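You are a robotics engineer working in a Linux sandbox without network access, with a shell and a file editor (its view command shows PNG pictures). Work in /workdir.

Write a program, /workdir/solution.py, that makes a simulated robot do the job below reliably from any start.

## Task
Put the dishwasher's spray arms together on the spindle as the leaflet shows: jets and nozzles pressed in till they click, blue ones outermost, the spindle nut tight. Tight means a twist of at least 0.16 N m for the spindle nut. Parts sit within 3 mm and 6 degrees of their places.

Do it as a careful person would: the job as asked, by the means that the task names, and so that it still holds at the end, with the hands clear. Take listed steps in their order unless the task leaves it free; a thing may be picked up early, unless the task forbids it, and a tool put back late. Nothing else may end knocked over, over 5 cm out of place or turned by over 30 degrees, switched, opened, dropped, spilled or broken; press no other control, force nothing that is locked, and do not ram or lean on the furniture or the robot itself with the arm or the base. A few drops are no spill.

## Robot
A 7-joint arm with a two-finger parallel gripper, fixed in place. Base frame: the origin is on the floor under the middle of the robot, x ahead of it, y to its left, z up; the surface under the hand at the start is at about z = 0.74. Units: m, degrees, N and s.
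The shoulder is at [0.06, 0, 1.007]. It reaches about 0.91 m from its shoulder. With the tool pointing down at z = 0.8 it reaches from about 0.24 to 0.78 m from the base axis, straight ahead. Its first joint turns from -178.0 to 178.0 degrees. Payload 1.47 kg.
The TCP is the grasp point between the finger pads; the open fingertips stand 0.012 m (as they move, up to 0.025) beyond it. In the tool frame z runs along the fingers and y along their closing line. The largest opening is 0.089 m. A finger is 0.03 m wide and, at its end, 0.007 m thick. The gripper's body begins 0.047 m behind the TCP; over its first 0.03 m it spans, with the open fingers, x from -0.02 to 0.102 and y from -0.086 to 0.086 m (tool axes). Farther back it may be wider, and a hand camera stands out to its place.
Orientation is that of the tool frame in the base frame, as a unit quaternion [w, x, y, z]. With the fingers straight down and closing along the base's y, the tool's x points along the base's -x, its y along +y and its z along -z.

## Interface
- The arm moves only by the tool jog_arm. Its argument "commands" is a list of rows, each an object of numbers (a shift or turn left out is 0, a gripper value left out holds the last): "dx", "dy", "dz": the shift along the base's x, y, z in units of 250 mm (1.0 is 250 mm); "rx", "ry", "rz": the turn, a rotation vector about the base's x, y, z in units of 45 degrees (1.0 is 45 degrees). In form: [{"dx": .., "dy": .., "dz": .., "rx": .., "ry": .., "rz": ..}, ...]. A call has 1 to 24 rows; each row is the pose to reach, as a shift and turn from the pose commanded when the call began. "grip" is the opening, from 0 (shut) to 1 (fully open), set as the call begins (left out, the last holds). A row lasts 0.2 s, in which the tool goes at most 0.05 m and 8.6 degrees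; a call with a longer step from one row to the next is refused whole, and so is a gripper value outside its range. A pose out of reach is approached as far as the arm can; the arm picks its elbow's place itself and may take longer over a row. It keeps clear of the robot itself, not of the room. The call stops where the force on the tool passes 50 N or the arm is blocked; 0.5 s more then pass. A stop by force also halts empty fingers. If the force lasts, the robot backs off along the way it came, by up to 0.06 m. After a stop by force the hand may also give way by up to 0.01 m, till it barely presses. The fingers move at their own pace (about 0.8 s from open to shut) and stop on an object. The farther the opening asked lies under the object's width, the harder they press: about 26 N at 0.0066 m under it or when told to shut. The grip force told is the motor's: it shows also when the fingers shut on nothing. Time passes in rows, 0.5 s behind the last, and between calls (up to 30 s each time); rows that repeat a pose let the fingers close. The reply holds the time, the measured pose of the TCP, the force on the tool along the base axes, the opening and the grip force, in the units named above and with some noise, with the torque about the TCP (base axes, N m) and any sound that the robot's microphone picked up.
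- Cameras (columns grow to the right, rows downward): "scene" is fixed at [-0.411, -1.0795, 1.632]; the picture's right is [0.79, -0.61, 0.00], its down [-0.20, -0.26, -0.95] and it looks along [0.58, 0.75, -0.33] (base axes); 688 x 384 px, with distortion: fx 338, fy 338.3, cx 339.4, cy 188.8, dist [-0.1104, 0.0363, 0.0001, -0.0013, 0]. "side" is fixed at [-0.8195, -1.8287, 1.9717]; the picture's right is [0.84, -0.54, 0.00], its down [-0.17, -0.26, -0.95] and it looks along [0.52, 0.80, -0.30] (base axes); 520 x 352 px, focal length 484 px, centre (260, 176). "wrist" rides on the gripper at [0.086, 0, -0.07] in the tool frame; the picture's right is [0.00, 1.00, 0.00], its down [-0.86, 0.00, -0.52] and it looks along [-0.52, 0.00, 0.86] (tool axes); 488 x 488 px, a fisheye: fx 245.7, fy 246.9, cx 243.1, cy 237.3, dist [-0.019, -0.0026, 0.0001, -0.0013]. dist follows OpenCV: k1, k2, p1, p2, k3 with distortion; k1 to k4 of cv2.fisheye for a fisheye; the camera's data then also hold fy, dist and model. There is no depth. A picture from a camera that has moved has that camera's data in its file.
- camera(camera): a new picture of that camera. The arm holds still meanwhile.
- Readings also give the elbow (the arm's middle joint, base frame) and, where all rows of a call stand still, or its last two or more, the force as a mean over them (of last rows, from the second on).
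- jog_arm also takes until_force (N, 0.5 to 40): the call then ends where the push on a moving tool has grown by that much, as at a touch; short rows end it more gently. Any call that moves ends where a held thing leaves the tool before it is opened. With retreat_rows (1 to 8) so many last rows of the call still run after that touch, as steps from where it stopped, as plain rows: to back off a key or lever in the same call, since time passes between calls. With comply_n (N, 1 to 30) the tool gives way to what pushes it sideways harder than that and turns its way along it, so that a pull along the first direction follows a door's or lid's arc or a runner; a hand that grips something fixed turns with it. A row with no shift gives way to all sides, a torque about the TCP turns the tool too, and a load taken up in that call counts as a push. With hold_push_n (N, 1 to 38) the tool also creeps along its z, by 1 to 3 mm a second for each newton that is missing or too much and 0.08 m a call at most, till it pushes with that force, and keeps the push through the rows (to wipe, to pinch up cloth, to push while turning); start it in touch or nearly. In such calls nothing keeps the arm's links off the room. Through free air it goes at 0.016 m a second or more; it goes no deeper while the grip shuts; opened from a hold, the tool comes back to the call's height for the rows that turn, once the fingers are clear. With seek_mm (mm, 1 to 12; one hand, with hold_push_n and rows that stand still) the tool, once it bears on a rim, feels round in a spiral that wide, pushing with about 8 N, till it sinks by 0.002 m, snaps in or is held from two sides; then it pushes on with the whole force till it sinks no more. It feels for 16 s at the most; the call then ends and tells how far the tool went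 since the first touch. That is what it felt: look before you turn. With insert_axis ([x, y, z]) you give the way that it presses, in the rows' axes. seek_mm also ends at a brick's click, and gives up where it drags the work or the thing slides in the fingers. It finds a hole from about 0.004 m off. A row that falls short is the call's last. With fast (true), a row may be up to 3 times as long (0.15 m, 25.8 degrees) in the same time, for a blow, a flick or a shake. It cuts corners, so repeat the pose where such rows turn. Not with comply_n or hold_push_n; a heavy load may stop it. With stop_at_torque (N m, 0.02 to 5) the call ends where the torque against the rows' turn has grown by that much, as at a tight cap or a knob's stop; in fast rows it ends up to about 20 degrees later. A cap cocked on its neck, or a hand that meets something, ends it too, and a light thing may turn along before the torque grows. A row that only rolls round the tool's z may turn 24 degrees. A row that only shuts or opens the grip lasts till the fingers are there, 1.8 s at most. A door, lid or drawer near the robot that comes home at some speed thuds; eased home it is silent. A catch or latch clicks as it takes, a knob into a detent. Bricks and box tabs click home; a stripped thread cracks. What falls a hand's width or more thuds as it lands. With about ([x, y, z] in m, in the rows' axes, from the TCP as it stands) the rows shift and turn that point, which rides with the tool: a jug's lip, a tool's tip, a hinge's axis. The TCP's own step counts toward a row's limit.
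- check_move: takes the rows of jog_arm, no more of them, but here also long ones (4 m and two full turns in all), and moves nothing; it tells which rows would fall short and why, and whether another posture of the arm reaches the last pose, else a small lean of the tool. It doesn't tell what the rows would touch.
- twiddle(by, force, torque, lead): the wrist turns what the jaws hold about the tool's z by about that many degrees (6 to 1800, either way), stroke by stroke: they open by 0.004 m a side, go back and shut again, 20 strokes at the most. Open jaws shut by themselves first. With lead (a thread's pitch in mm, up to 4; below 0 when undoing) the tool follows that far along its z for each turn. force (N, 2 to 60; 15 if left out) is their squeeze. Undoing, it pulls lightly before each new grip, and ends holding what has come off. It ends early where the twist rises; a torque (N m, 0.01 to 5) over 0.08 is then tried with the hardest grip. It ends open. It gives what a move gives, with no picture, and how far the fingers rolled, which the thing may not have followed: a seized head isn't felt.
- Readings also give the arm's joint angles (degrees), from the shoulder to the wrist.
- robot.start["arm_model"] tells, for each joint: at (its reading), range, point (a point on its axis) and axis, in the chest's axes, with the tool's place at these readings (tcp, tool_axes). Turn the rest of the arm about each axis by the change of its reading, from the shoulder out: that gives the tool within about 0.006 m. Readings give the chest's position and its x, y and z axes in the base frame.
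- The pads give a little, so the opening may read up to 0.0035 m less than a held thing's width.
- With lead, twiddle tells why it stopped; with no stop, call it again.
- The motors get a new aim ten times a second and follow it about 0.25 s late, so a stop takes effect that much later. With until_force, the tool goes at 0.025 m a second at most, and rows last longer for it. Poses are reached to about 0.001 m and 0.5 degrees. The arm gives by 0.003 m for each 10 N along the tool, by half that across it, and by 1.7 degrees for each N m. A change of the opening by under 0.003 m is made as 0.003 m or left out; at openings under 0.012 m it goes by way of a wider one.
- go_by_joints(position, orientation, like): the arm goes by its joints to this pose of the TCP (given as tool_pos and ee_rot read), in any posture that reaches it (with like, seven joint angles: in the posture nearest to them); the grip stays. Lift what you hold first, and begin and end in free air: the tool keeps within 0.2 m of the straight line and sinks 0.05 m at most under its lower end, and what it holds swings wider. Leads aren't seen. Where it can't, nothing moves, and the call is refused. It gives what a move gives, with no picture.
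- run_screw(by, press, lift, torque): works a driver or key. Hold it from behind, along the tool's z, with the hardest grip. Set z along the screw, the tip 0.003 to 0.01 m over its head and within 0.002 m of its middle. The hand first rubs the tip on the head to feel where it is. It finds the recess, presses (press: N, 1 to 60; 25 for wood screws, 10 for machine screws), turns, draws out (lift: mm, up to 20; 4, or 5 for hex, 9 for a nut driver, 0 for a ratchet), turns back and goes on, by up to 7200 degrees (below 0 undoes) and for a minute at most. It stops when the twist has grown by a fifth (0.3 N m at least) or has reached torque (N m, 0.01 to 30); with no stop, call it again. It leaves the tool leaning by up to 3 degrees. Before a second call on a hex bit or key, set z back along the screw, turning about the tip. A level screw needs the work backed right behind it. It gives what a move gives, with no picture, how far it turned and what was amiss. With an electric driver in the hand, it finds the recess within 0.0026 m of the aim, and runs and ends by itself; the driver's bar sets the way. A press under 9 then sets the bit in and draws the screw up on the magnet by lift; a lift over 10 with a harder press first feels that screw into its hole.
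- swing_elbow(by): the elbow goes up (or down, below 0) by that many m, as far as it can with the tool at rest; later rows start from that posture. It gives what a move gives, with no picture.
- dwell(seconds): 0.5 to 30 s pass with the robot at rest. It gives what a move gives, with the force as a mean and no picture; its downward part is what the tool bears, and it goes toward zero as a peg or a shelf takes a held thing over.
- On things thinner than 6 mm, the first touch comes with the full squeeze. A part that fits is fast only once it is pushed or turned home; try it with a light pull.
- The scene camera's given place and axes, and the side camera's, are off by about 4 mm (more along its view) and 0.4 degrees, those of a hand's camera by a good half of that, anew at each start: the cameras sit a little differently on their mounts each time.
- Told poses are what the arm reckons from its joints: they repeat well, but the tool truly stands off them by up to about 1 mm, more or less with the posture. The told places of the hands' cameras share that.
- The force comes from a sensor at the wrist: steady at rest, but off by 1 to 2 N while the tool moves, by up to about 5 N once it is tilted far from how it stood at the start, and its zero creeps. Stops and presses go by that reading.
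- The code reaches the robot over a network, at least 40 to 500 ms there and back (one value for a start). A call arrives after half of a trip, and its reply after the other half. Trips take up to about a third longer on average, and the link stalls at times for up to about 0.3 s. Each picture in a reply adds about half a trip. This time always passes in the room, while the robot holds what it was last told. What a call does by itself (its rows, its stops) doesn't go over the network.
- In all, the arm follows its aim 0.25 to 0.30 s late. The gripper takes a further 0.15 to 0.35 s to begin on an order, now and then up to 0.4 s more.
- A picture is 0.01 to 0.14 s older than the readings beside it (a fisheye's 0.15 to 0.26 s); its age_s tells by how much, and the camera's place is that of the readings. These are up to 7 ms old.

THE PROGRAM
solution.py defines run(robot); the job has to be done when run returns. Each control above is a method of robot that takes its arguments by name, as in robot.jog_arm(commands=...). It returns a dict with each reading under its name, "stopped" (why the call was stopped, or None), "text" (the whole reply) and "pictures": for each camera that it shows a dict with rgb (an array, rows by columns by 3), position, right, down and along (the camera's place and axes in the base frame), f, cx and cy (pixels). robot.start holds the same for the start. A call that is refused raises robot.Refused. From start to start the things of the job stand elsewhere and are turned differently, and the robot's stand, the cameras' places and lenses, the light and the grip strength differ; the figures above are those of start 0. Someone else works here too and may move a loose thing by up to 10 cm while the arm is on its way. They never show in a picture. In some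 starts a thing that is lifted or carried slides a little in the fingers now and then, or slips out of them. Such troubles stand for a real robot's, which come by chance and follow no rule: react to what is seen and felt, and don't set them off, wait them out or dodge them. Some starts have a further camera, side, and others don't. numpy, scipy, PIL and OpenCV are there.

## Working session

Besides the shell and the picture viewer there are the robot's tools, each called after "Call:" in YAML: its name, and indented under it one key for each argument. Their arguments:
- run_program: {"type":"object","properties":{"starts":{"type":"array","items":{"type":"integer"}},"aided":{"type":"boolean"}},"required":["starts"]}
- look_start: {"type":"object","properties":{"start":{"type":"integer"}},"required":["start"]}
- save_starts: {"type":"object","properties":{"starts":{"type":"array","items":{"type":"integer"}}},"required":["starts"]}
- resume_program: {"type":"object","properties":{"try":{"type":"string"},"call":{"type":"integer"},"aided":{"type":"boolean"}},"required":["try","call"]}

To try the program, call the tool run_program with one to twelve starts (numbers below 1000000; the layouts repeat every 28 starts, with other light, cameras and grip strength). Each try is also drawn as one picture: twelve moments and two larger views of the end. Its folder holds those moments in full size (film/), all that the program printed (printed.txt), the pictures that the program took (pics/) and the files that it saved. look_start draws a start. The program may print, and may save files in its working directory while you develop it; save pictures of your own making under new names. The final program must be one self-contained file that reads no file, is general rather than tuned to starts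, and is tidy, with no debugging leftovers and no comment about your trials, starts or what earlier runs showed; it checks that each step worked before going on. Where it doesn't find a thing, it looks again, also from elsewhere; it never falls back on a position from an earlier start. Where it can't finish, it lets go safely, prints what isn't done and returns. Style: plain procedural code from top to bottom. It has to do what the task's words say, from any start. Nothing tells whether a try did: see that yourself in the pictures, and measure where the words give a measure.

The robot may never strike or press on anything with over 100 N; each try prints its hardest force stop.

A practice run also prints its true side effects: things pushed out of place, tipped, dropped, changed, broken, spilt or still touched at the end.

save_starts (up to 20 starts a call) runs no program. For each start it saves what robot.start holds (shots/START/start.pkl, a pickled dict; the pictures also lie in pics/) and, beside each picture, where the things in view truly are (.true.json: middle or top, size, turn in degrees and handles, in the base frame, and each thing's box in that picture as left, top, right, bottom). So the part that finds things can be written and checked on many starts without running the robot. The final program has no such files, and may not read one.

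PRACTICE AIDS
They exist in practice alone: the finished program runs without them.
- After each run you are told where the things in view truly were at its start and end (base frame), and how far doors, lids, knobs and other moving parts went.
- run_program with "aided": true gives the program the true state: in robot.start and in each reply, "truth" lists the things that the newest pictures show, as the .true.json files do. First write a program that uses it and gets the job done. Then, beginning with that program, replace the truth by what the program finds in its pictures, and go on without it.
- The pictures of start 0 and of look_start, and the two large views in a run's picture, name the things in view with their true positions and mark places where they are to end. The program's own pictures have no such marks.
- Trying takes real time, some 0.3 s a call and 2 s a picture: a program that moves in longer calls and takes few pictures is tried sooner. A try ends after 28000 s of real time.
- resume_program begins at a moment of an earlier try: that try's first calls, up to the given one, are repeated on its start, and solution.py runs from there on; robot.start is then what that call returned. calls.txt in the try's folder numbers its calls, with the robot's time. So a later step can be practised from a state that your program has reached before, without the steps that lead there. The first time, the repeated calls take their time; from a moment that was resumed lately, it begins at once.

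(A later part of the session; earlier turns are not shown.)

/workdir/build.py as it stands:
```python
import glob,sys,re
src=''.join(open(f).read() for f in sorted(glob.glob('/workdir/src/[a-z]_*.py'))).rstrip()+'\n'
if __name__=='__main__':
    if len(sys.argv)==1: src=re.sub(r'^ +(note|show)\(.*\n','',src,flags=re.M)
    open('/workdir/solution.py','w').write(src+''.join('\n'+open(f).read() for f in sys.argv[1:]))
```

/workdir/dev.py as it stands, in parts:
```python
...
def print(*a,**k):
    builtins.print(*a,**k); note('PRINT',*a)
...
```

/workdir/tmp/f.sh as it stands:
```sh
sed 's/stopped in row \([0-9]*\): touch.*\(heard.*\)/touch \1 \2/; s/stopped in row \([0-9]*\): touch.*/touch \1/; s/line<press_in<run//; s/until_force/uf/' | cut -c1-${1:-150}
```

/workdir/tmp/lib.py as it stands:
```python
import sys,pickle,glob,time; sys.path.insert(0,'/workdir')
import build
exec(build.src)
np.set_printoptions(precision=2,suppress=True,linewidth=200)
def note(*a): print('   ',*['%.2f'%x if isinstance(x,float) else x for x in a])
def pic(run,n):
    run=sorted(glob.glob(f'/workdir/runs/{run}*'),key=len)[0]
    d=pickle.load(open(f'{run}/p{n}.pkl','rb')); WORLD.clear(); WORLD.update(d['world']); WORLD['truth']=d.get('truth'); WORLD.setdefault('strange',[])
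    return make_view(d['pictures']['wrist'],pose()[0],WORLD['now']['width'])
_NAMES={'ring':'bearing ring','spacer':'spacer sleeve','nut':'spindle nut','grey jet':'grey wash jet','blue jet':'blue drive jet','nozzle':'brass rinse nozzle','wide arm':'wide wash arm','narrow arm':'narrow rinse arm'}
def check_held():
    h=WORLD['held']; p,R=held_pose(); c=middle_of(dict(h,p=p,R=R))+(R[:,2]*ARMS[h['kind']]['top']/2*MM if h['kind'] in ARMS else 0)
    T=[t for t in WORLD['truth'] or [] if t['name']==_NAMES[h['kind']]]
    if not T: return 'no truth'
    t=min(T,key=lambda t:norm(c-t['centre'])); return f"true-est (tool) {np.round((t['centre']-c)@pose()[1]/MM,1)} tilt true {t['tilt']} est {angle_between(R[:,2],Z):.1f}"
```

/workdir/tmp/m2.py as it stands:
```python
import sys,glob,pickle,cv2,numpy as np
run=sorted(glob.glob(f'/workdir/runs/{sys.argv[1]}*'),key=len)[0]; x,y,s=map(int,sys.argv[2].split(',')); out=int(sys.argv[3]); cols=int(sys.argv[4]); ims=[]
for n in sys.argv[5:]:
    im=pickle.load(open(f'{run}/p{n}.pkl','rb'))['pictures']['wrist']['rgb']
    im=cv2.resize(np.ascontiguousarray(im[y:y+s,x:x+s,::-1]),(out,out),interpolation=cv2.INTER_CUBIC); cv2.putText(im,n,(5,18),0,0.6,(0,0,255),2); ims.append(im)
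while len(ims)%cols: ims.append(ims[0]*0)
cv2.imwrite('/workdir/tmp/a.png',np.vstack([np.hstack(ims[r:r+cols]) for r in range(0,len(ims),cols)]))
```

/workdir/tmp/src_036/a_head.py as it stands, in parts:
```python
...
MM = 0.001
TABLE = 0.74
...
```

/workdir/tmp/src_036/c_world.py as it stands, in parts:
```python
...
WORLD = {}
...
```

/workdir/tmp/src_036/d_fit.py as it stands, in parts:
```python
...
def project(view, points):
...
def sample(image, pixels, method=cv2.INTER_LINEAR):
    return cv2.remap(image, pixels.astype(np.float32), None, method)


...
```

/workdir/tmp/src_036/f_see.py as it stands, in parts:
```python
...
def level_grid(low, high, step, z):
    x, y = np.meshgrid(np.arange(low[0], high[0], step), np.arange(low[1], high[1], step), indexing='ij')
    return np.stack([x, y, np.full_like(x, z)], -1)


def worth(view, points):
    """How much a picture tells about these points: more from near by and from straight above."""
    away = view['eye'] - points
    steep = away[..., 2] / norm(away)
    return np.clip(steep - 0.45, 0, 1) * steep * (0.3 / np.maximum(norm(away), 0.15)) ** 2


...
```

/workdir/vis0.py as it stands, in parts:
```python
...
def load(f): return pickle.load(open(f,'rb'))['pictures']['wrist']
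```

View /workdir/runs/036_start63/film.png

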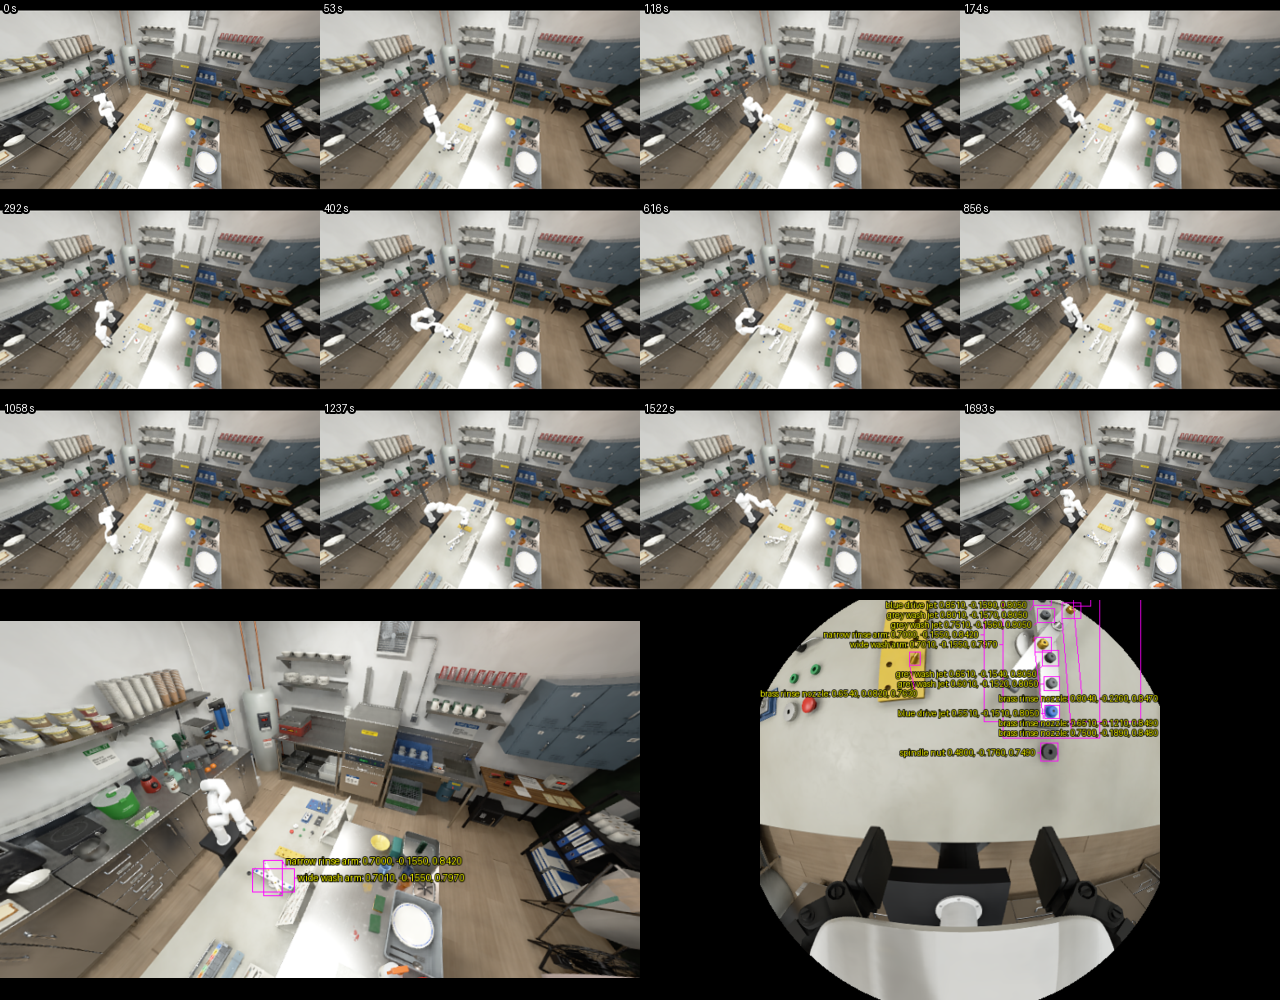

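```bash
cd /workdir; cat src/d_fit.py src/f_see.py
```

```text
# ---------------------------------------------------------------- the camera

def project(view, points):
    x, y, z = np.moveaxis((points - view['eye']) @ view['axes'].T, -1, 0)
    r = np.hypot(x, y) + 1e-12
    t = np.arctan2(r, z)
    k, tt = view['dist'], t * t
    scale = t * (1 + tt * (k[0] + tt * (k[1] + tt * (k[2] + tt * k[3])))) / r
    return np.stack([view['cx'] + view['f'] * scale * x, view['cy'] + view['fy'] * scale * y], -1)


def sample(image, pixels, method=cv2.INTER_LINEAR):
    return cv2.remap(image, pixels.astype(np.float32), None, method)


def circle(centre, radius, count=24):
    """Points of a level circle, each with its tangent."""
    spokes = rot(2, np.arange(count) * 360 / count)
    return np.hstack([centre + radius * spokes[:, :, 0], spokes[:, :, 1]])


def stroke(a, b, count):
    """Points of a straight edge, each with its tangent."""
    a, b = np.array(a, float), np.array(b, float)
    along = (np.arange(count)[:, None] + 0.5) / count
    return np.hstack([a + along * (b - a), np.tile(unit(b - a), (count, 1))])


def outline(kind, eye):
    """The edges of a part that show from eye, in the part's own frame."""
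    if kind in WIRES:
        return WIRES[kind]
    profile, rims = np.array(PROFILES[kind]) * MM, np.array(RIMS.get(kind, ())) * MM
    edges = [circle(h * Z, r, 24 if r < 0.02 else 48) for r, h in profile]
    for (r0, h0), (r1, h1) in zip(profile, profile[1:]):
        graze = (r0 + (r1 - r0) * (eye[2] - h0) / max(h1 - h0, 1e-9)) / max(norm(eye[:2]), 1e-9)
        if h1 > h0 and abs(graze) < 1:
            for side in (1, -1):
                spoke = rot(2, heading(eye) + side * np.degrees(np.arccos(graze)))[:, 0]
                edges.append(stroke(r0 * spoke + h0 * Z, r1 * spoke + h1 * Z, min(int((h1 - h0) / 0.0015) + 1, 20)))

    def meets(points, distances):
        ray = points[:, None, :3] + unit(eye - points[:, :3])[:, None] * distances[:, None]
        girth = np.interp(ray[..., 2], profile[:, 1] + 1e-8 * np.arange(len(profile)), profile[:, 0], 0, 0)
        return (norm(ray[..., :2]) < girth - 1e-5).any(1)

    edges = np.vstack(edges)
    edges = np.vstack([edges[~meets(edges, -np.geomspace(1e-4, 0.003, 6))]]
                      + [circle(h * Z, r, 24 if r < 0.02 else 48) for r, h in rims if eye[2] > h + 0.02])
    return edges[~meets(edges, np.geomspace(1e-4, 0.15, 50))]


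def find_edges(view, edges, reach):
    """For each expected edge point the nearest clear edge in the picture: its place, normal and weight."""
    pixels = project(view, edges[:, :3])
    along = unit(project(view, edges[:, :3] + 1e-4 * edges[:, 3:]) - pixels)
    normal = along[:, ::-1] * [1, -1]
    steps = np.arange(-reach - 0.75, reach + 0.76, 0.25)
    grid = pixels[:, None] + steps[:, None] * normal[:, None]
    colour = sum(sample(view['rgb'], grid + s * along[:, None], cv2.INTER_CUBIC) for s in (-0.7, 0, 0.7)) / 3
    slope, steps = norm(colour[:, 4:] - colour[:, :-4]), steps[3:-3]
    before, here, after = slope[:, :-2], slope[:, 1:-1], slope[:, 2:]
    merit = here * (here >= before) * (here > after) * np.exp(-0.7 * (steps / reach) ** 2)
    best = np.arange(len(edges)), merit.argmax(1)
    offset = steps[best[1]] + np.clip((before - after) / (8 * (before - 2 * here + after) - 1e-9), -0.2, 0.2)[best]
    weight = np.clip((here[best] - 4) / 14, 0, 1) * (merit[best] > 0)
    seen = sample(view['clear'], pixels[None])[0] > 0.99
    return pixels + offset[:, None] * normal, normal, weight * seen, seen


def shifts(size, *directions):
    return [np.r_[size * np.asarray(d, float), 0, 0, 0] for d in directions]


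def turns(size, *axes):
    return [np.r_[0, 0, 0, size * np.asarray(a, float)] for a in axes]


def fit(kind, p, R, views, freedoms, reaches=(3, 2, 1.5, 1.5)):
    """Moves a part's outline onto the pictures' edges, along freedoms that are scaled to their likely size.

    Returns the pose and the share of the outline that the pictures bear out.
    """
    basis, x = np.array(freedoms), np.zeros(len(freedoms))

    def placed(amounts):
        move = amounts @ basis
        return p + move[:3], turned(move[3:]) @ R

    def misses(amounts):
        at, turn = placed(amounts)
        return np.concatenate([np.sum((project(v, at + own @ turn.T) - spot) * normal, 1) for v, own, spot, normal in found])

    for reach in reaches:
        at, turn = placed(x)
        found, weights, seen = [], [], 0
        for view in views:
            own = outline(kind, (view['eye'] - at) @ turn)
            spot, normal, weight, shown = find_edges(view, np.hstack([at + own[:, :3] @ turn.T, own[:, 3:] @ turn.T]), reach)
            found.append((view, own[:, :3], spot, normal))
            weights.append(weight)
            seen += shown.sum()
        weights, miss = np.concatenate(weights), misses(x)
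        slopes = np.stack([(misses(x + 0.01 * e) - miss) / 0.01 for e in np.eye(len(x))], 1)
        step = np.zeros(len(x))
        for spread in (0.7, 0.4, 0.25, 0.2, 0.2):
            trust = weights / (1 + ((miss + slopes @ step) / (spread * reach)) ** 2) ** 2 / 0.5 ** 2
            step = -np.linalg.solve(slopes.T * trust @ slopes + np.eye(len(x)), slopes.T * trust @ miss + x)
        x = x + step
    return *placed(x), float(weights @ (np.abs(miss + slopes @ step) < 0.7) / max(seen, 12))


# ---------------------------------------------------------------- pictures

CAMERA_AT = np.array([0.0857, 0, -0.0695])
CAMERA_AXES = np.array([Y, -rot(1, -31.13)[:, 0], rot(1, -31.13)[:, 2]])


def blot(mask, view, points):
    """Blanks what the hull of the points covers in a picture."""
    hull = cv2.convexHull(np.clip(project(view, points), -2000, 2000).astype(np.float32))
    cv2.fillConvexPoly(mask, np.round(hull * 8).astype(np.int32), 0, cv2.LINE_8, 3)


def make_view(picture, p, width):
    """A wrist picture with its corrected place, and masks of what the lens and the fingers leave free."""
    R = np.array([picture['right'], picture['down'], picture['along']]).T @ CAMERA_AXES
    view = {key: picture[key] for key in ('f', 'fy', 'cx', 'cy', 'dist')}
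    view.update(rgb=picture['rgb'].astype(np.float32), p=p, R=R, eye=p + R @ WORLD['eye'], axes=WORLD['axes'] @ R.T)
    rows, columns = np.indices(view['rgb'].shape[:2])
    view['open'] = ((np.hypot(columns - view['cx'], rows - view['cy']) < 250) & (rows < 380)).astype(np.float32)
    view['clear'] = view['open'].copy()
    half, tip = width / 2 / MM, tip_of(width) / MM
    for s in (1, -1):
        for low, high in (((-16, half - 1, tip - 42), (18, half + 8, tip - 1)), ((-10, half, tip - 45), (12, half + 13, tip - 14)),
                          ((-18, half - 2, -45), (20, half + 20, tip - 37)), ((-18, 5, -50), (20, half + 45, tip - 50))):
            blot(view['clear'], view, p + corners(low, high) * [MM, s * MM, MM] @ R.T)
    for solid in solids_of(WORLD['held']) if WORLD['held'] else ():
        blot(view['clear'], view, p + hull_of(solid, 0.002) @ R.T)
    return view


def finger_edges(width):
    half, tip, edges = width / 2 / MM, tip_of(width) / MM, []
    for s in (1, -1):
        edges += [stroke([-10, s * half, tip - 1.8], [12, s * half, tip - 1.8], 14),
                  stroke([-13.9, s * half, tip - 7], [-13.9, s * half, tip - 32], 14),
                  stroke([16.5, s * (half + 6.8), tip - 4], [16.5, s * (half + 6.8), tip - 16], 12),
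                  stroke([16.5, s * (half + 3.2), tip - 2.9], [16.5, s * (half + 5.8), tip - 2.9], 6)]
    return in_metres(edges)


def calibrate(views, width):
    """Finds how the camera sits on its mount, from where the open fingers show in its pictures."""
    WIRES['fingers'] = finger_edges(width)
    seen = [dict(v, eye=np.zeros(3), axes=CAMERA_AXES, clear=v['open']) for v in views]
    p, R, support = fit('fingers', -CAMERA_AT, EYE3, seen, shifts(2 * MM, X, Y, Z) + turns(0.15, X, Y, Z), (9, 7, 5, 3, 2, 1.5, 1.5))
    if support < 0.5:
        raise Trouble('the fingers do not show clearly in the wrist camera')
    WORLD['eye'], WORLD['axes'] = -p @ R, CAMERA_AXES @ R


def level_grid(low, high, step, z):
    x, y = np.meshgrid(np.arange(low[0], high[0], step), np.arange(low[1], high[1], step), indexing='ij')
    return np.stack([x, y, np.full_like(x, z)], -1)


def worth(view, points):
    """How much a picture tells about these points: more from near by and from straight above."""
    away = view['eye'] - points
    steep = away[..., 2] / norm(away)
    return np.clip(steep - 0.45, 0, 1) * steep * (0.3 / np.maximum(norm(away), 0.15)) ** 2


def edge_field(views, grid):
    """The edges that the pictures show on a level grid, each as a complex number: its strength and twice its direction."""
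    field, total = 0, 0.02
    for view in views:
        pixels = project(view, grid)
        flat = sample(view['rgb'], pixels)
        slope = cv2.Sobel(flat, -1, 0, 1) + 1j * cv2.Sobel(flat, -1, 1, 0)
        weight = worth(view, grid) * cv2.erode(sample(view['clear'], pixels), np.ones((5, 5)))
        field = field + weight * (slope ** 2).sum(2) / ((np.abs(slope) ** 2).sum(2) + 50 ** 2)
        total = total + weight
    return field / total


def search(kind, views, low, high, yaws, avoid=()):
    """The best match of a flat outline with the edges in all the pictures, among places from low to high."""
    wire, step = WIRES[kind], 2 * MM
    rim = int(norm(wire[:, :2]).max() / step) + 2
    grid = level_grid(np.array(low) - rim * step, np.array(high) + rim * step, step, TABLE + np.median(wire[:, 2]))
    field = (edge_field(views, grid) * (clearance(grid[..., None, :], 0, avoid) > 0.004)).astype(np.complex64)
    best = (-1, None, None)
    for yaw in yaws:
        R = rot(2, yaw)
        stencil = np.zeros((2 * rim + 1, 2 * rim + 1), np.complex64)
        cells = np.round(wire[:, :3] @ R.T / step).astype(int) + rim
        np.add.at(stencil, (cells[:, 0], cells[:, 1]), -(wire[:, 3:] @ R.T @ [1, 1j, 0]) ** 2 / len(wire))
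        score = sum(cv2.matchTemplate(part(field).copy(), part(stencil).copy(), cv2.TM_CCORR) for part in (np.real, np.imag))
        i, j = np.unravel_index(score.argmax(), score.shape)
        if score[i, j] > best[0]:
            best = (float(score[i, j]), np.r_[grid[i + rim, j + rim, :2], TABLE], R)
    return best


def tints(view):
    """How red, blue, brass-coloured and dark each pixel is, beside the table's own colour."""
    if 'tints' not in view:
        logs = np.log(cv2.GaussianBlur(view['rgb'], (0, 0), 0.6) + 10)
        light = logs.mean(2)
        plain = (view['clear'] > 0) & (np.ptp(logs, axis=2) < 0.3)
        plain &= light >= np.percentile(light[plain], 30)
        r, g, b = np.moveaxis(logs - np.median(logs[plain], 0), -1, 0)
        span = int(0.05 * view['f'] / (view['eye'][2] - TABLE)) | 1
        lit = np.minimum(cv2.morphologyEx(light, cv2.MORPH_CLOSE, np.ones((span, span))), np.percentile(light[plain], 70))
        red, blue = np.clip((r - g - 0.2) / 0.3, 0, 1), np.clip((b - r - 0.33) / 0.3, 0, 1)
        brass = np.clip((g - b - 0.1) / 0.3, 0, 1) * np.clip((r - g + 0.25) / 0.15, 0, 1) * (1 - red)
        dull = np.clip((lit - light - 0.12) / 0.2, 0, 1) * (1 - np.maximum(np.maximum(red, blue), brass))
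        dull *= np.clip(np.maximum((b - r) / 0.1, (lit - light - 0.4) / 0.3), 0.3, 1)
        view['tints'] = dict(red=red, blue=blue, brass=brass, dull=dull)
    return view['tints']


TINTS = {'red': ('ring',), 'blue': ('blue jet',), 'brass': ('nozzle',), 'dull': ('grey jet', 'spacer', 'nut')}
TINT_OF = {kind: tint for tint, kinds in TINTS.items() for kind in kinds}


def ways_to_rest(kind, on_rack):
    """The turns in which a part can rest on a level top, each with the offset from its middle to its origin."""
    (_, bottom), *_, (_, top) = PROFILES[kind]
    if kind in PLUGS:
        ways = [lying(yaw) for yaw in range(0, 360, 15)] + [rot(0, 180)]
    else:
        ways = [EYE3] + [lying(yaw) for yaw in range(0, 180, 15)]
    for R in ways:
        up = (top - bottom) / 2 if abs(R[2, 2]) > 0.5 else girth(kind) / 2 / MM
        yield R, (up * Z - R[:, 2] * (top + bottom) / 2) * MM
    if on_rack and kind in PLUGS:
        yield EYE3, np.zeros(3)


def girth(kind):
    return 2 * MM * (ARMS[kind]['side'] if kind in ARMS else max(r for r, _ in PROFILES[kind]))


def cover(mask, grid, view, points):
    """Marks what the hull of the points covers of a level grid, as the picture has it."""
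    ray = points - view['eye']
    ray[:, 2] = np.minimum(ray[:, 2], -0.02)
    cells = (view['eye'] + ray * (grid[0, 0, 2] - view['eye'][2]) / ray[:, 2:] - grid[0, 0])[:, 1::-1] / (grid[1, 0, 0] - grid[0, 0, 0])
    cv2.fillConvexPoly(mask, np.round(cv2.convexHull(cells.astype(np.float32)) * 8).astype(np.int32), 1, cv2.LINE_8, 3)


def silhouette(kind, p, R, view, grid):
    mask = np.zeros(grid.shape[:2], np.uint8)
    hoops = [p + circle(h * MM * Z, r * MM, 16)[:, :3] @ R.T for r, h in PROFILES[kind]]
    for pair in zip(hoops, hoops[1:]):
        cover(mask, grid, view, np.vstack(pair))
    return mask


def top_view(view, tint, grid):
    """A tint on a level grid, and where it counts: not on the hand, nor on a big thing that has this tint too."""
    hidden, pixels = np.zeros(grid.shape[:2], np.uint8), project(view, grid)
    big = [solid for name, solid in WORLD['fixed'].items() if name != 'table' and (name != 'rack' or tint == 'brass')]
    big += [solid for part in WORLD['parts'] if part['kind'] in ARMS or part.get('mounted') for solid in solids_of(part)]
    for solid in big:
        cover(hidden, grid, view, hull_of(solid, 0.001))
    return sample(tints(view)[tint], pixels), sample(view['clear'], pixels) * (1 - hidden)


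def identify(tint, spot, views):
    """The part of this tint, and its pose, whose silhouette best fills a patch of the pictures."""
    on_rack = clearance(spot[None], 0, [WORLD['fixed']['rack']]) < 0
    floor = np.r_[spot[:2], TABLE + on_rack * RACK_HOLES[0][2]]
    grid = level_grid(spot - 0.0405, spot + 0.0405, MM, floor[2] + 0.009)
    patches = [(view, *top_view(view, tint, grid)) for view in views if worth(view, spot) > 0]
    patches = [(worth(view, spot) * counts[28:53, 28:53].mean() ** 2 + 1e-6, view, ((2 * flat - 1) * counts).astype(np.float32))
               for view, flat, counts in patches]
    patches = sorted(patches, key=lambda patch: -patch[0])[:2]
    found = []
    for kind in TINTS[tint]:
        guesses = []
        for R, offset in ways_to_rest(kind, on_rack):
            score = 0
            for share, view, patch in patches:
                inside = silhouette(kind, floor + offset, R, view, grid[9:-9, 9:-9])
                stencil = 2 * inside.astype(np.float32) - cv2.dilate(inside, np.ones((7, 7)))
                score = score + share * cv2.matchTemplate(patch, stencil, cv2.TM_CCORR) / max(np.abs(stencil).sum(), 1)
            i, j = np.unravel_index(score.argmax(), score.shape)
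            guesses.append((score[i, j] / sum(patch[0] for patch in patches), floor + offset + np.array([i - 9, j - 9, 0]) * MM, R))
        for match, p, R in sorted(guesses, key=lambda guess: -guess[0])[:4]:
            if match > 0.25:
                p, R, support = fit(kind, p, R, [patch[1] for patch in patches], resting_freedoms(kind, R))
                found.append(dict(kind=kind, p=p, R=R, support=support, merit=float(match) + support))
    return max(found, key=lambda part: part['merit'], default=None)


def resting_freedoms(kind, R):
    freedoms = shifts(3 * MM, X, Y) + shifts(0.3 * MM, Z)
    if kind in ARMS:
        return freedoms + turns(2, Z)
    return freedoms if abs(R[2, 2]) > 0.7 else freedoms + turns(10, Z) + turns(2, unit(np.cross(Z, R[:, 2])))


def middle_of(part):
    profile = PROFILES.get(part['kind'], [(0, 0)])
    return part['p'] + part['R'][:, 2] * (profile[0][1] + profile[-1][1]) / 2 * MM


def small_parts(views, low, high):
    """The rings, sleeves, nuts, jets and nozzles that lie about between two corners, surest first."""
    grid, found, parts = level_grid(low, high, 2 * MM, TABLE + 0.009), [], []
    for tint in TINTS:
        mosaic, total = 0, 0.02
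        for view in views:
            flat, counts = top_view(view, tint, grid)
            mosaic, total = mosaic + flat * counts * worth(view, grid), total + counts * worth(view, grid)
        mosaic = cv2.GaussianBlur(mosaic / total, (0, 0), 4.5 if tint in ('red', 'dull') else 2.5)
        peaks = np.argwhere((mosaic == ndimage.maximum_filter(mosaic, 9)) & (mosaic > 0.18))
        found += [identify(tint, grid[i, j], views) for i, j in peaks]
    for part in sorted(filter(None, found), key=lambda part: -part['merit']):
        middle = middle_of(part)
        if all(norm(middle - middle_of(other)) > 0.012 for other in parts) and clearance(middle[None], 0, WORLD['strange']) > -0.002:
            parts.append(part)
    return parts
```

```bash
cd /workdir; sed -n '513,545p;583,618p' runs/036_start63/log.txt | grep -v "true-est" | tmp/f.sh 210; sed -n '941,975p' runs/036_start63/log.txt | grep "PIC\|Rz" | cut -c1-60 | tr '\n' ';'
```

```text
    TAKE grey jet [536.99 -71.89 752.05] axis [ 0. -0. -1.] tool [ 0.  0. -1.] total 0.04 False
368 731s grip<take<move_aside  [ 470.5 -419.8  936.6] e[-0.2  0.2 -0.8] F[-0.2, 0.8, 0.2] w32.3  
369 734s by_joints<travel<take  [537.2 -72.2 825.9] e[ 0.2 -0.3 -0.1] F[0.3, 0.7, 0.4] w32.3   q[  4.  14. -13. 124.   5.  42. -27.]
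370 PIC look<take<move_aside cpu 137
371 736s line<take<move_aside  [533.2 -71.  800.6] e[ 0.4  0.2 -0.4] F[-0.1, 0.9, 0.5] w32.3  
372 739s line<take<move_aside {'uf': 5} [532.7 -71.3 766.2] e[-0.1 -0.1  0.2] F[0.3, 0.5, 0.4] w32.3  
373 PIC look<take<move_aside cpu 137
    beside 0.33 [0.23 0.02 0.49] 0.00
374 741s line<take<move_aside  [532.8 -71.2 826.2] e[0.1 0.1 0. ] F[0.2, 0.8, 0.0] w32.3  
375 PIC look<take<move_aside cpu 137
    TAKE grey jet [532.95 -71.12 752.  ] axis [ 0. -0. -1.] tool [ 0.08  0.02 -1.  ] total 0.94 False
376 750s by_joints<travel<take  [531.2 -71.2 827. ] e[-0.2  0.3 -0.2] F[0.1, 0.7, 0.3] w32.3   q[ 32.  14. -41. 130.  19.  36. 142.]
377 PIC look<take<move_aside cpu 141
    changed [537.82 -70.49 749.03] [0.93 0.36 0.  ]
    TAKE grey jet [537.82 -70.49 749.03] axis [0.93 0.36 0.  ] tool [ 0.  0. -1.] total 2.45 False
378 755s by_joints<travel<take  [551.4 -64.6 825.5] e[-0.1  0.7 -0.5] F[-0.1, 0.3, 0.3] w32.3   q[ -2.  16.  -6. 122.   2.  42. -30.]
379 PIC look<take<fetch cpu 143
    changed [532.36 -71.64 752.02] [ 0. -0. -1.]
    TAKE grey jet [532.36 -71.64 752.02] axis [ 0. -0. -1.] tool [ 0.08  0.02 -1.  ] total 0.92 False
380 764s by_joints<travel<take  [530.8 -71.8 827.3] e[-0.   0.2  0.1] F[-0.1, 0.8, 0.2] w32.3   q[ 32.  14. -42. 130.  20.  36. 141.]
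381 PIC look<take<move_aside cpu 147
    changed [537.96 -70.07 749.04] [0.98 0.2  0.  ]
    TAKE grey jet [537.96 -70.07 749.04] axis [0.98 0.2  0.  ] tool [ 0.  0. -1.] total 2.44 False
382 771s by_joints<travel<take  [552.7 -67.3 825.4] e[ 0.4 -0.1 -0.6] F[0.1, 0.3, 0.4] w32.3   q[ -1.  16.  -7. 121.   3.  42. -22.]
383 PIC look<take<fetch cpu 149
    changed [532.09 -70.93 751.99] [ 0. -0. -1.]
    TAKE grey jet [532.09 -70.93 751.99] axis [ 0. -0. -1.] tool [ 0.08  0.02 -1.  ] total 1.14 False
384 780s by_joints<travel<take  [530.9 -70.7 827.1] e[ 0.3  0.6 -0.1] F[-0.1, 0.6, 0.3] w32.3   q[ 30.  14. -40. 130.  18.  36. 142.]
385 PIC look<take<move_aside cpu 154
    changed [539.98 -69.59 752.04] [ 0. -0. -1.]
    PRINT grey jet: no grey jet could be taken
386 782s free_hand<run<run {'seconds': 1} [530.6 -70.9 827.2] e F[-0.2, 0.4, 0.3] w32.3  
387 784s line<free_hand<run  [530.2 -71.4 857.5] e[-0.4 -0.5  0.3] F[0.0, 0.8, 0.1] w32.3  
    STEP ('grey jet', 'wide arm', array([-0.1 ,  0.  ,  0.02]))
    TAKE grey jet [539.32 -68.22 751.98] axis [ 0. -0. -1.] tool [-0. -0. -1.] total 0.87 False
413 832s grip<take<move_aside  [ 432.9 -419.6  890.7] e[ 0.4  0.4 -0.1] F[0.0, 0.4, 0.2] w32.0  
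414 835s by_joints<travel<take  [ 529.  -258.5  998.6] e[-0.   0.7 -0.4] F[0.1, 0.7, 0.7] w32.0   q[ 48.  -8. -77. 120.  -2.  42.  52.]
415 838s by_joints<travel<take  [539.2 -68.4 826.2] e[-0.1 -0.2  0.2] F[0.1, 0.6, 0.5] w32.0   q[ 44.  24. -54. 123.  27.  46. 138.]
416 PIC look<take<move_aside cpu 168
417 839s line<take<move_aside  [540.4 -69.4 800.4] e[ 0.1  0.2 -0.6] F[0.2, 0.7, 0.3] w32.0  
418 842s line<take<move_aside {'uf': 5} [540.3 -69.5 765.8] e[ 0.   0.1 -0.2] F[0.0, 0.8, 0.3] w32.0  
419 PIC look<take<move_aside cpu 169
    beside 0.30 [-0.19 -0.12  0.45] 0.00
420 844s grip<take<move_aside  [540.2 -69.5 765.8] e[-0.1  0.1 -0.2] F[-0.1, 0.7, 0.5] w17.6  
421 847s line<take<move_aside {'uf': 15} [539.7 -69.8 825.9] e[-0.6 -0.2 -0.1] F[0.1, 0.8, 0.3] w17.6  
422 852s by_joints<travel<lay_down  [507.6 -19.2 860. ] e[0.2 0.1 0. ] F[0.2, 0.4, 0.5] w17.6   q[ 15.  -3. -26. 150. 108.  33.  40.]
423 853s line<travel<lay_down  [530.4 -19.9 802.4] e[-0.   0.3  0. ] F[0.0, 0.8, 0.9] w17.6  
424 PIC look<lay_down<move_aside cpu 170
    held grey jet [0.44 0.43 0.29 0.24 0.37 0.35 0.34 0.23 0.35 0.34 0.23 0.3  0.42 0.41 0.35 0.39 0.34 0.33 0.27 0.33] [-0.51  0.15 -0.5 ] [-0.1 -0.1 -0. ] at [-0.55  0.15 11.3 ] [ -0.19   0.17 100.  ]
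425 856s line<lay_down<move_aside {'uf': 5} [530.9 -20.1 776.2] e[ 0.5  0.1 10.8] F[0.0, -0.2, 0.3] w17.6 touch 9
    PRINT grey jet: something has been put in the way
426 858s free_hand<run<run {'seconds': 1} [531.  -19.8 777. ] e F[0.2, 0.9, 1.7] w17.6  
427 860s line<free_hand<run  [530.  -19.9 806.8] e[-1.  -0.1 -0.2] F[0.2, 0.7, 0.5] w17.6  
428 862s line<travel<lay_down  [476.  -18.4 939.5] e[-0.8 -0.5 -0.5] F[-0.1, 0.6, 0.3] w17.6  
429 864s by_joints<travel<lay_down  [430.  -79.3 859.7] e[-0.4  0.9 -0.3] F[0.2, 0.8, 0.6] w17.6   q[ 28. -22. -56. 161.  85.  26.  42.]
430 866s line<travel<lay_down  [430.6 -79.9 802.7] e[0.2 0.3 0.3] F[0.3, 0.8, 0.9] w17.6  
431 PIC look<lay_down<free_hand cpu 172
    held grey jet [0.47 0.48 0.37 0.27 0.4  0.41 0.34 0.22 0.41 0.34 0.22 0.34 0.36 0.45 0.38 0.4  0.3  0.31 0.29 0.34] [-0.53  0.13 -0.51] [-0.22 -0.15  0.  ] at [-0.57  0.13 11.3 ] [ -0.29   0.39 100.  ]
432 869s line<lay_down<free_hand {'uf': 5} [431.  -80.4 776.9] e[ 0.6 -0.2 11.5] F[2.6, 1.4, 3.1] w17.6 stopped in row 9: the force on the tool passed its limit at 50 N (the readings are from after the stop); t
    PRINT grey jet: something has been put in the way
433 870s free_hand<run<run {'seconds': 1} [425.3 -85.7 770.7] e F[-5.2, -7.2, -4.6] w17.6 the force on the tool passed its limit at 50 N (the readings are from after the stop); the commanded pose is now the mea
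434 871s line<free_hand<run  [425.3 -85.2 770.9] e[  0.    0.5 -29.8] F[0.1, -1.4, 1.5] w17.6 stopped in row 1: the force on the tool passed its limit at 50 N (the readings are from after the stop); the command
    PRINT grey jet: stopped in row 1: the force on the tool passed its limit at 50 N (the readings are from after the stop); the commanded pose is now the measured one
435 872s free_hand<run<run {'seconds': 1} [423.3 -86.6 769.3] e F[-0.1, 0.5, 0.5] w17.6 the force on the tool passed its limit at 50 N (the readings are from after the stop); the commanded pose is now the measu
436 874s line<free_hand<run  [423.4 -86.3 799.2] e[ 0.1  0.3 -0.1] F[0.0, 0.4, 0.5] w17.6  ['stops so far: 4, the hardest at 50 N']
437 876s line<travel<lay_down  [424.2 -85.6 860.5] e[0.8 0.7 0.5] F[0.3, 0.4, 0.3] w17.6  ['stops so far: 4, the hardest at 50 N']
438 878s by_joints<travel<lay_down  [ 432.7 -122.2  808. ] e[0.6 0.  0.3] F[0.0, 0.6, 0.4] w17.6  ['stops so far: 4, the hardest at 50 N'] q[-26.  10. -15. 146.  77.  58.  75.]
668 PIC look<look_at_arms<take_stock cpu 207;671 PIC look<scan<take_stock cpu 207;673 PIC look<scan<take_stock cpu 207;675 PIC look<scan<take_stock cpu 207;677 PIC look<scan<take_stock cpu 207;679 PIC look<scan<take_stock cpu 207;681 PIC look<scan<take_stock cpu 207;683 PIC look<scan<take_stock cpu 207;685 PIC look<scan<take_stock cpu 207;    nut [-220.  -20.    9.] Rz 1.00 m 1.52;688 PIC look<look_at_arms<press_in cpu 211;
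```

```bash
cd /workdir; python3 tmp/m2.py 036_start63 124,110,240 360 4 370 373 377 379 416 419 424 431; python3 - <<'E'
import pickle
for n in (370,416,424,431):
    d=pickle.load(open(f'/workdir/runs/036_start63/p{n}.pkl','rb'))
    print(n,[(t['centre'],t.get('tilt'),t.get('turn_deg',t.get('turn'))) for t in d['truth'] if t['name']=='grey wash jet' and t['centre'][0]<0.6])
E
```

```text
370 [([0.536, -0.071, 0.752], 0, None)]
416 [([0.536, -0.071, 0.752], 0, None)]
424 [([0.538, -0.015, 0.791], 53, None)]
431 [([0.438, -0.075, 0.791], 53, None)]
```

View /workdir/tmp/a.png

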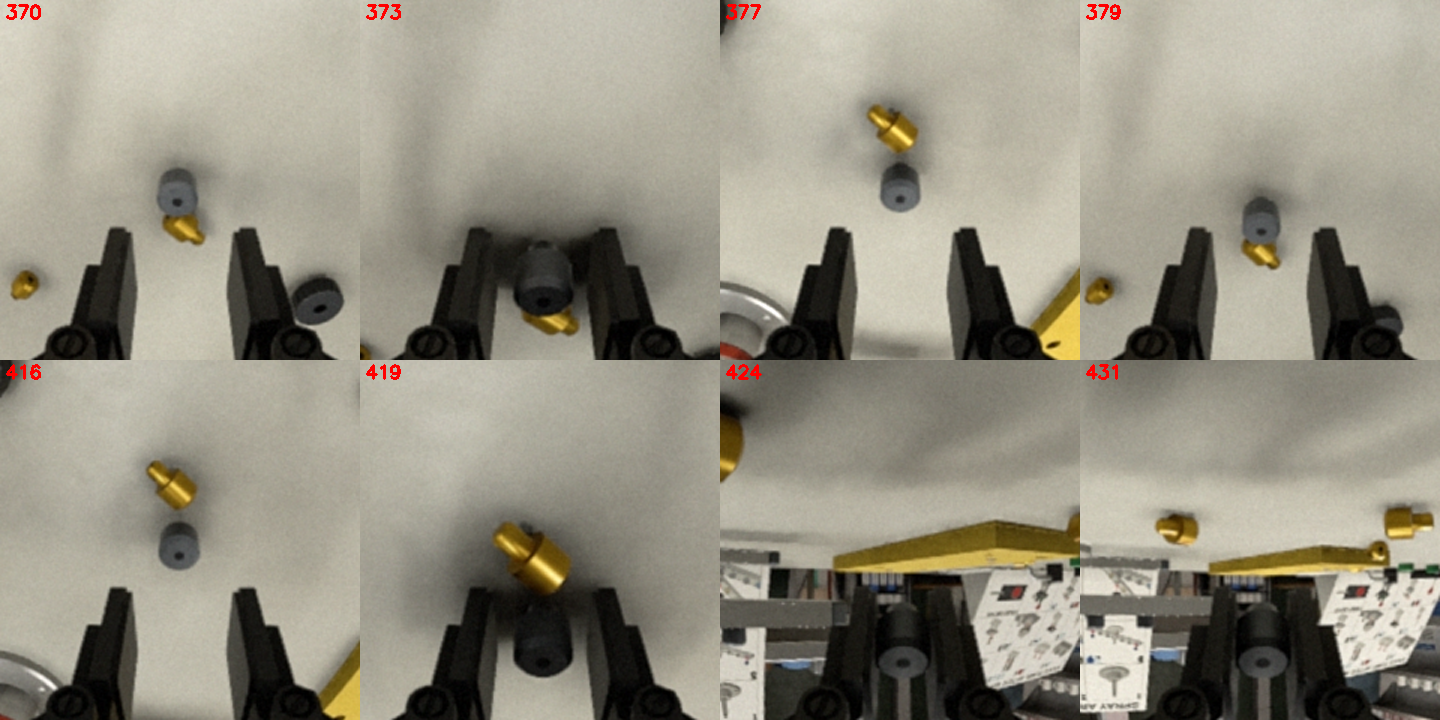

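```bash
cd /workdir; cat > tmp/t73.py <<'E'
exec(open('/workdir/tmp/lib.py').read())
ims=[]
for n in (675,677,679,681,668,688):
    v=pic('036_start63',n); c,R,half,_=WORLD['fixed']['rack']
    g=level_grid(c[:2]-[0.14,0.06],c[:2]+[0.14,0.06],0.5*MM,TABLE+0.016)
    im=sample(v['rgb'],project(v,g),cv2.INTER_CUBIC)
    print(n,v['eye'],worth(v,c))
    ims.append(np.clip(im,0,255).astype(np.uint8)[:,::-1,::-1])
cv2.imwrite('/workdir/tmp/a.png',np.hstack(ims))
E
python3 tmp/t73.py
```

```text
675 [ 0.73 -0.01  1.03] 0.3915502130425231
677 [0.73 0.19 1.03] 0.509477242025511
679 [0.53 0.19 1.03] 0.2518768784319582
681 [ 0.53 -0.01  1.03] 0.20234721164902536
668 [ 0.67 -0.15  1.06] 0.12727787844964045
688 [ 0.67 -0.15  1.06] 0.12640262623803214
```

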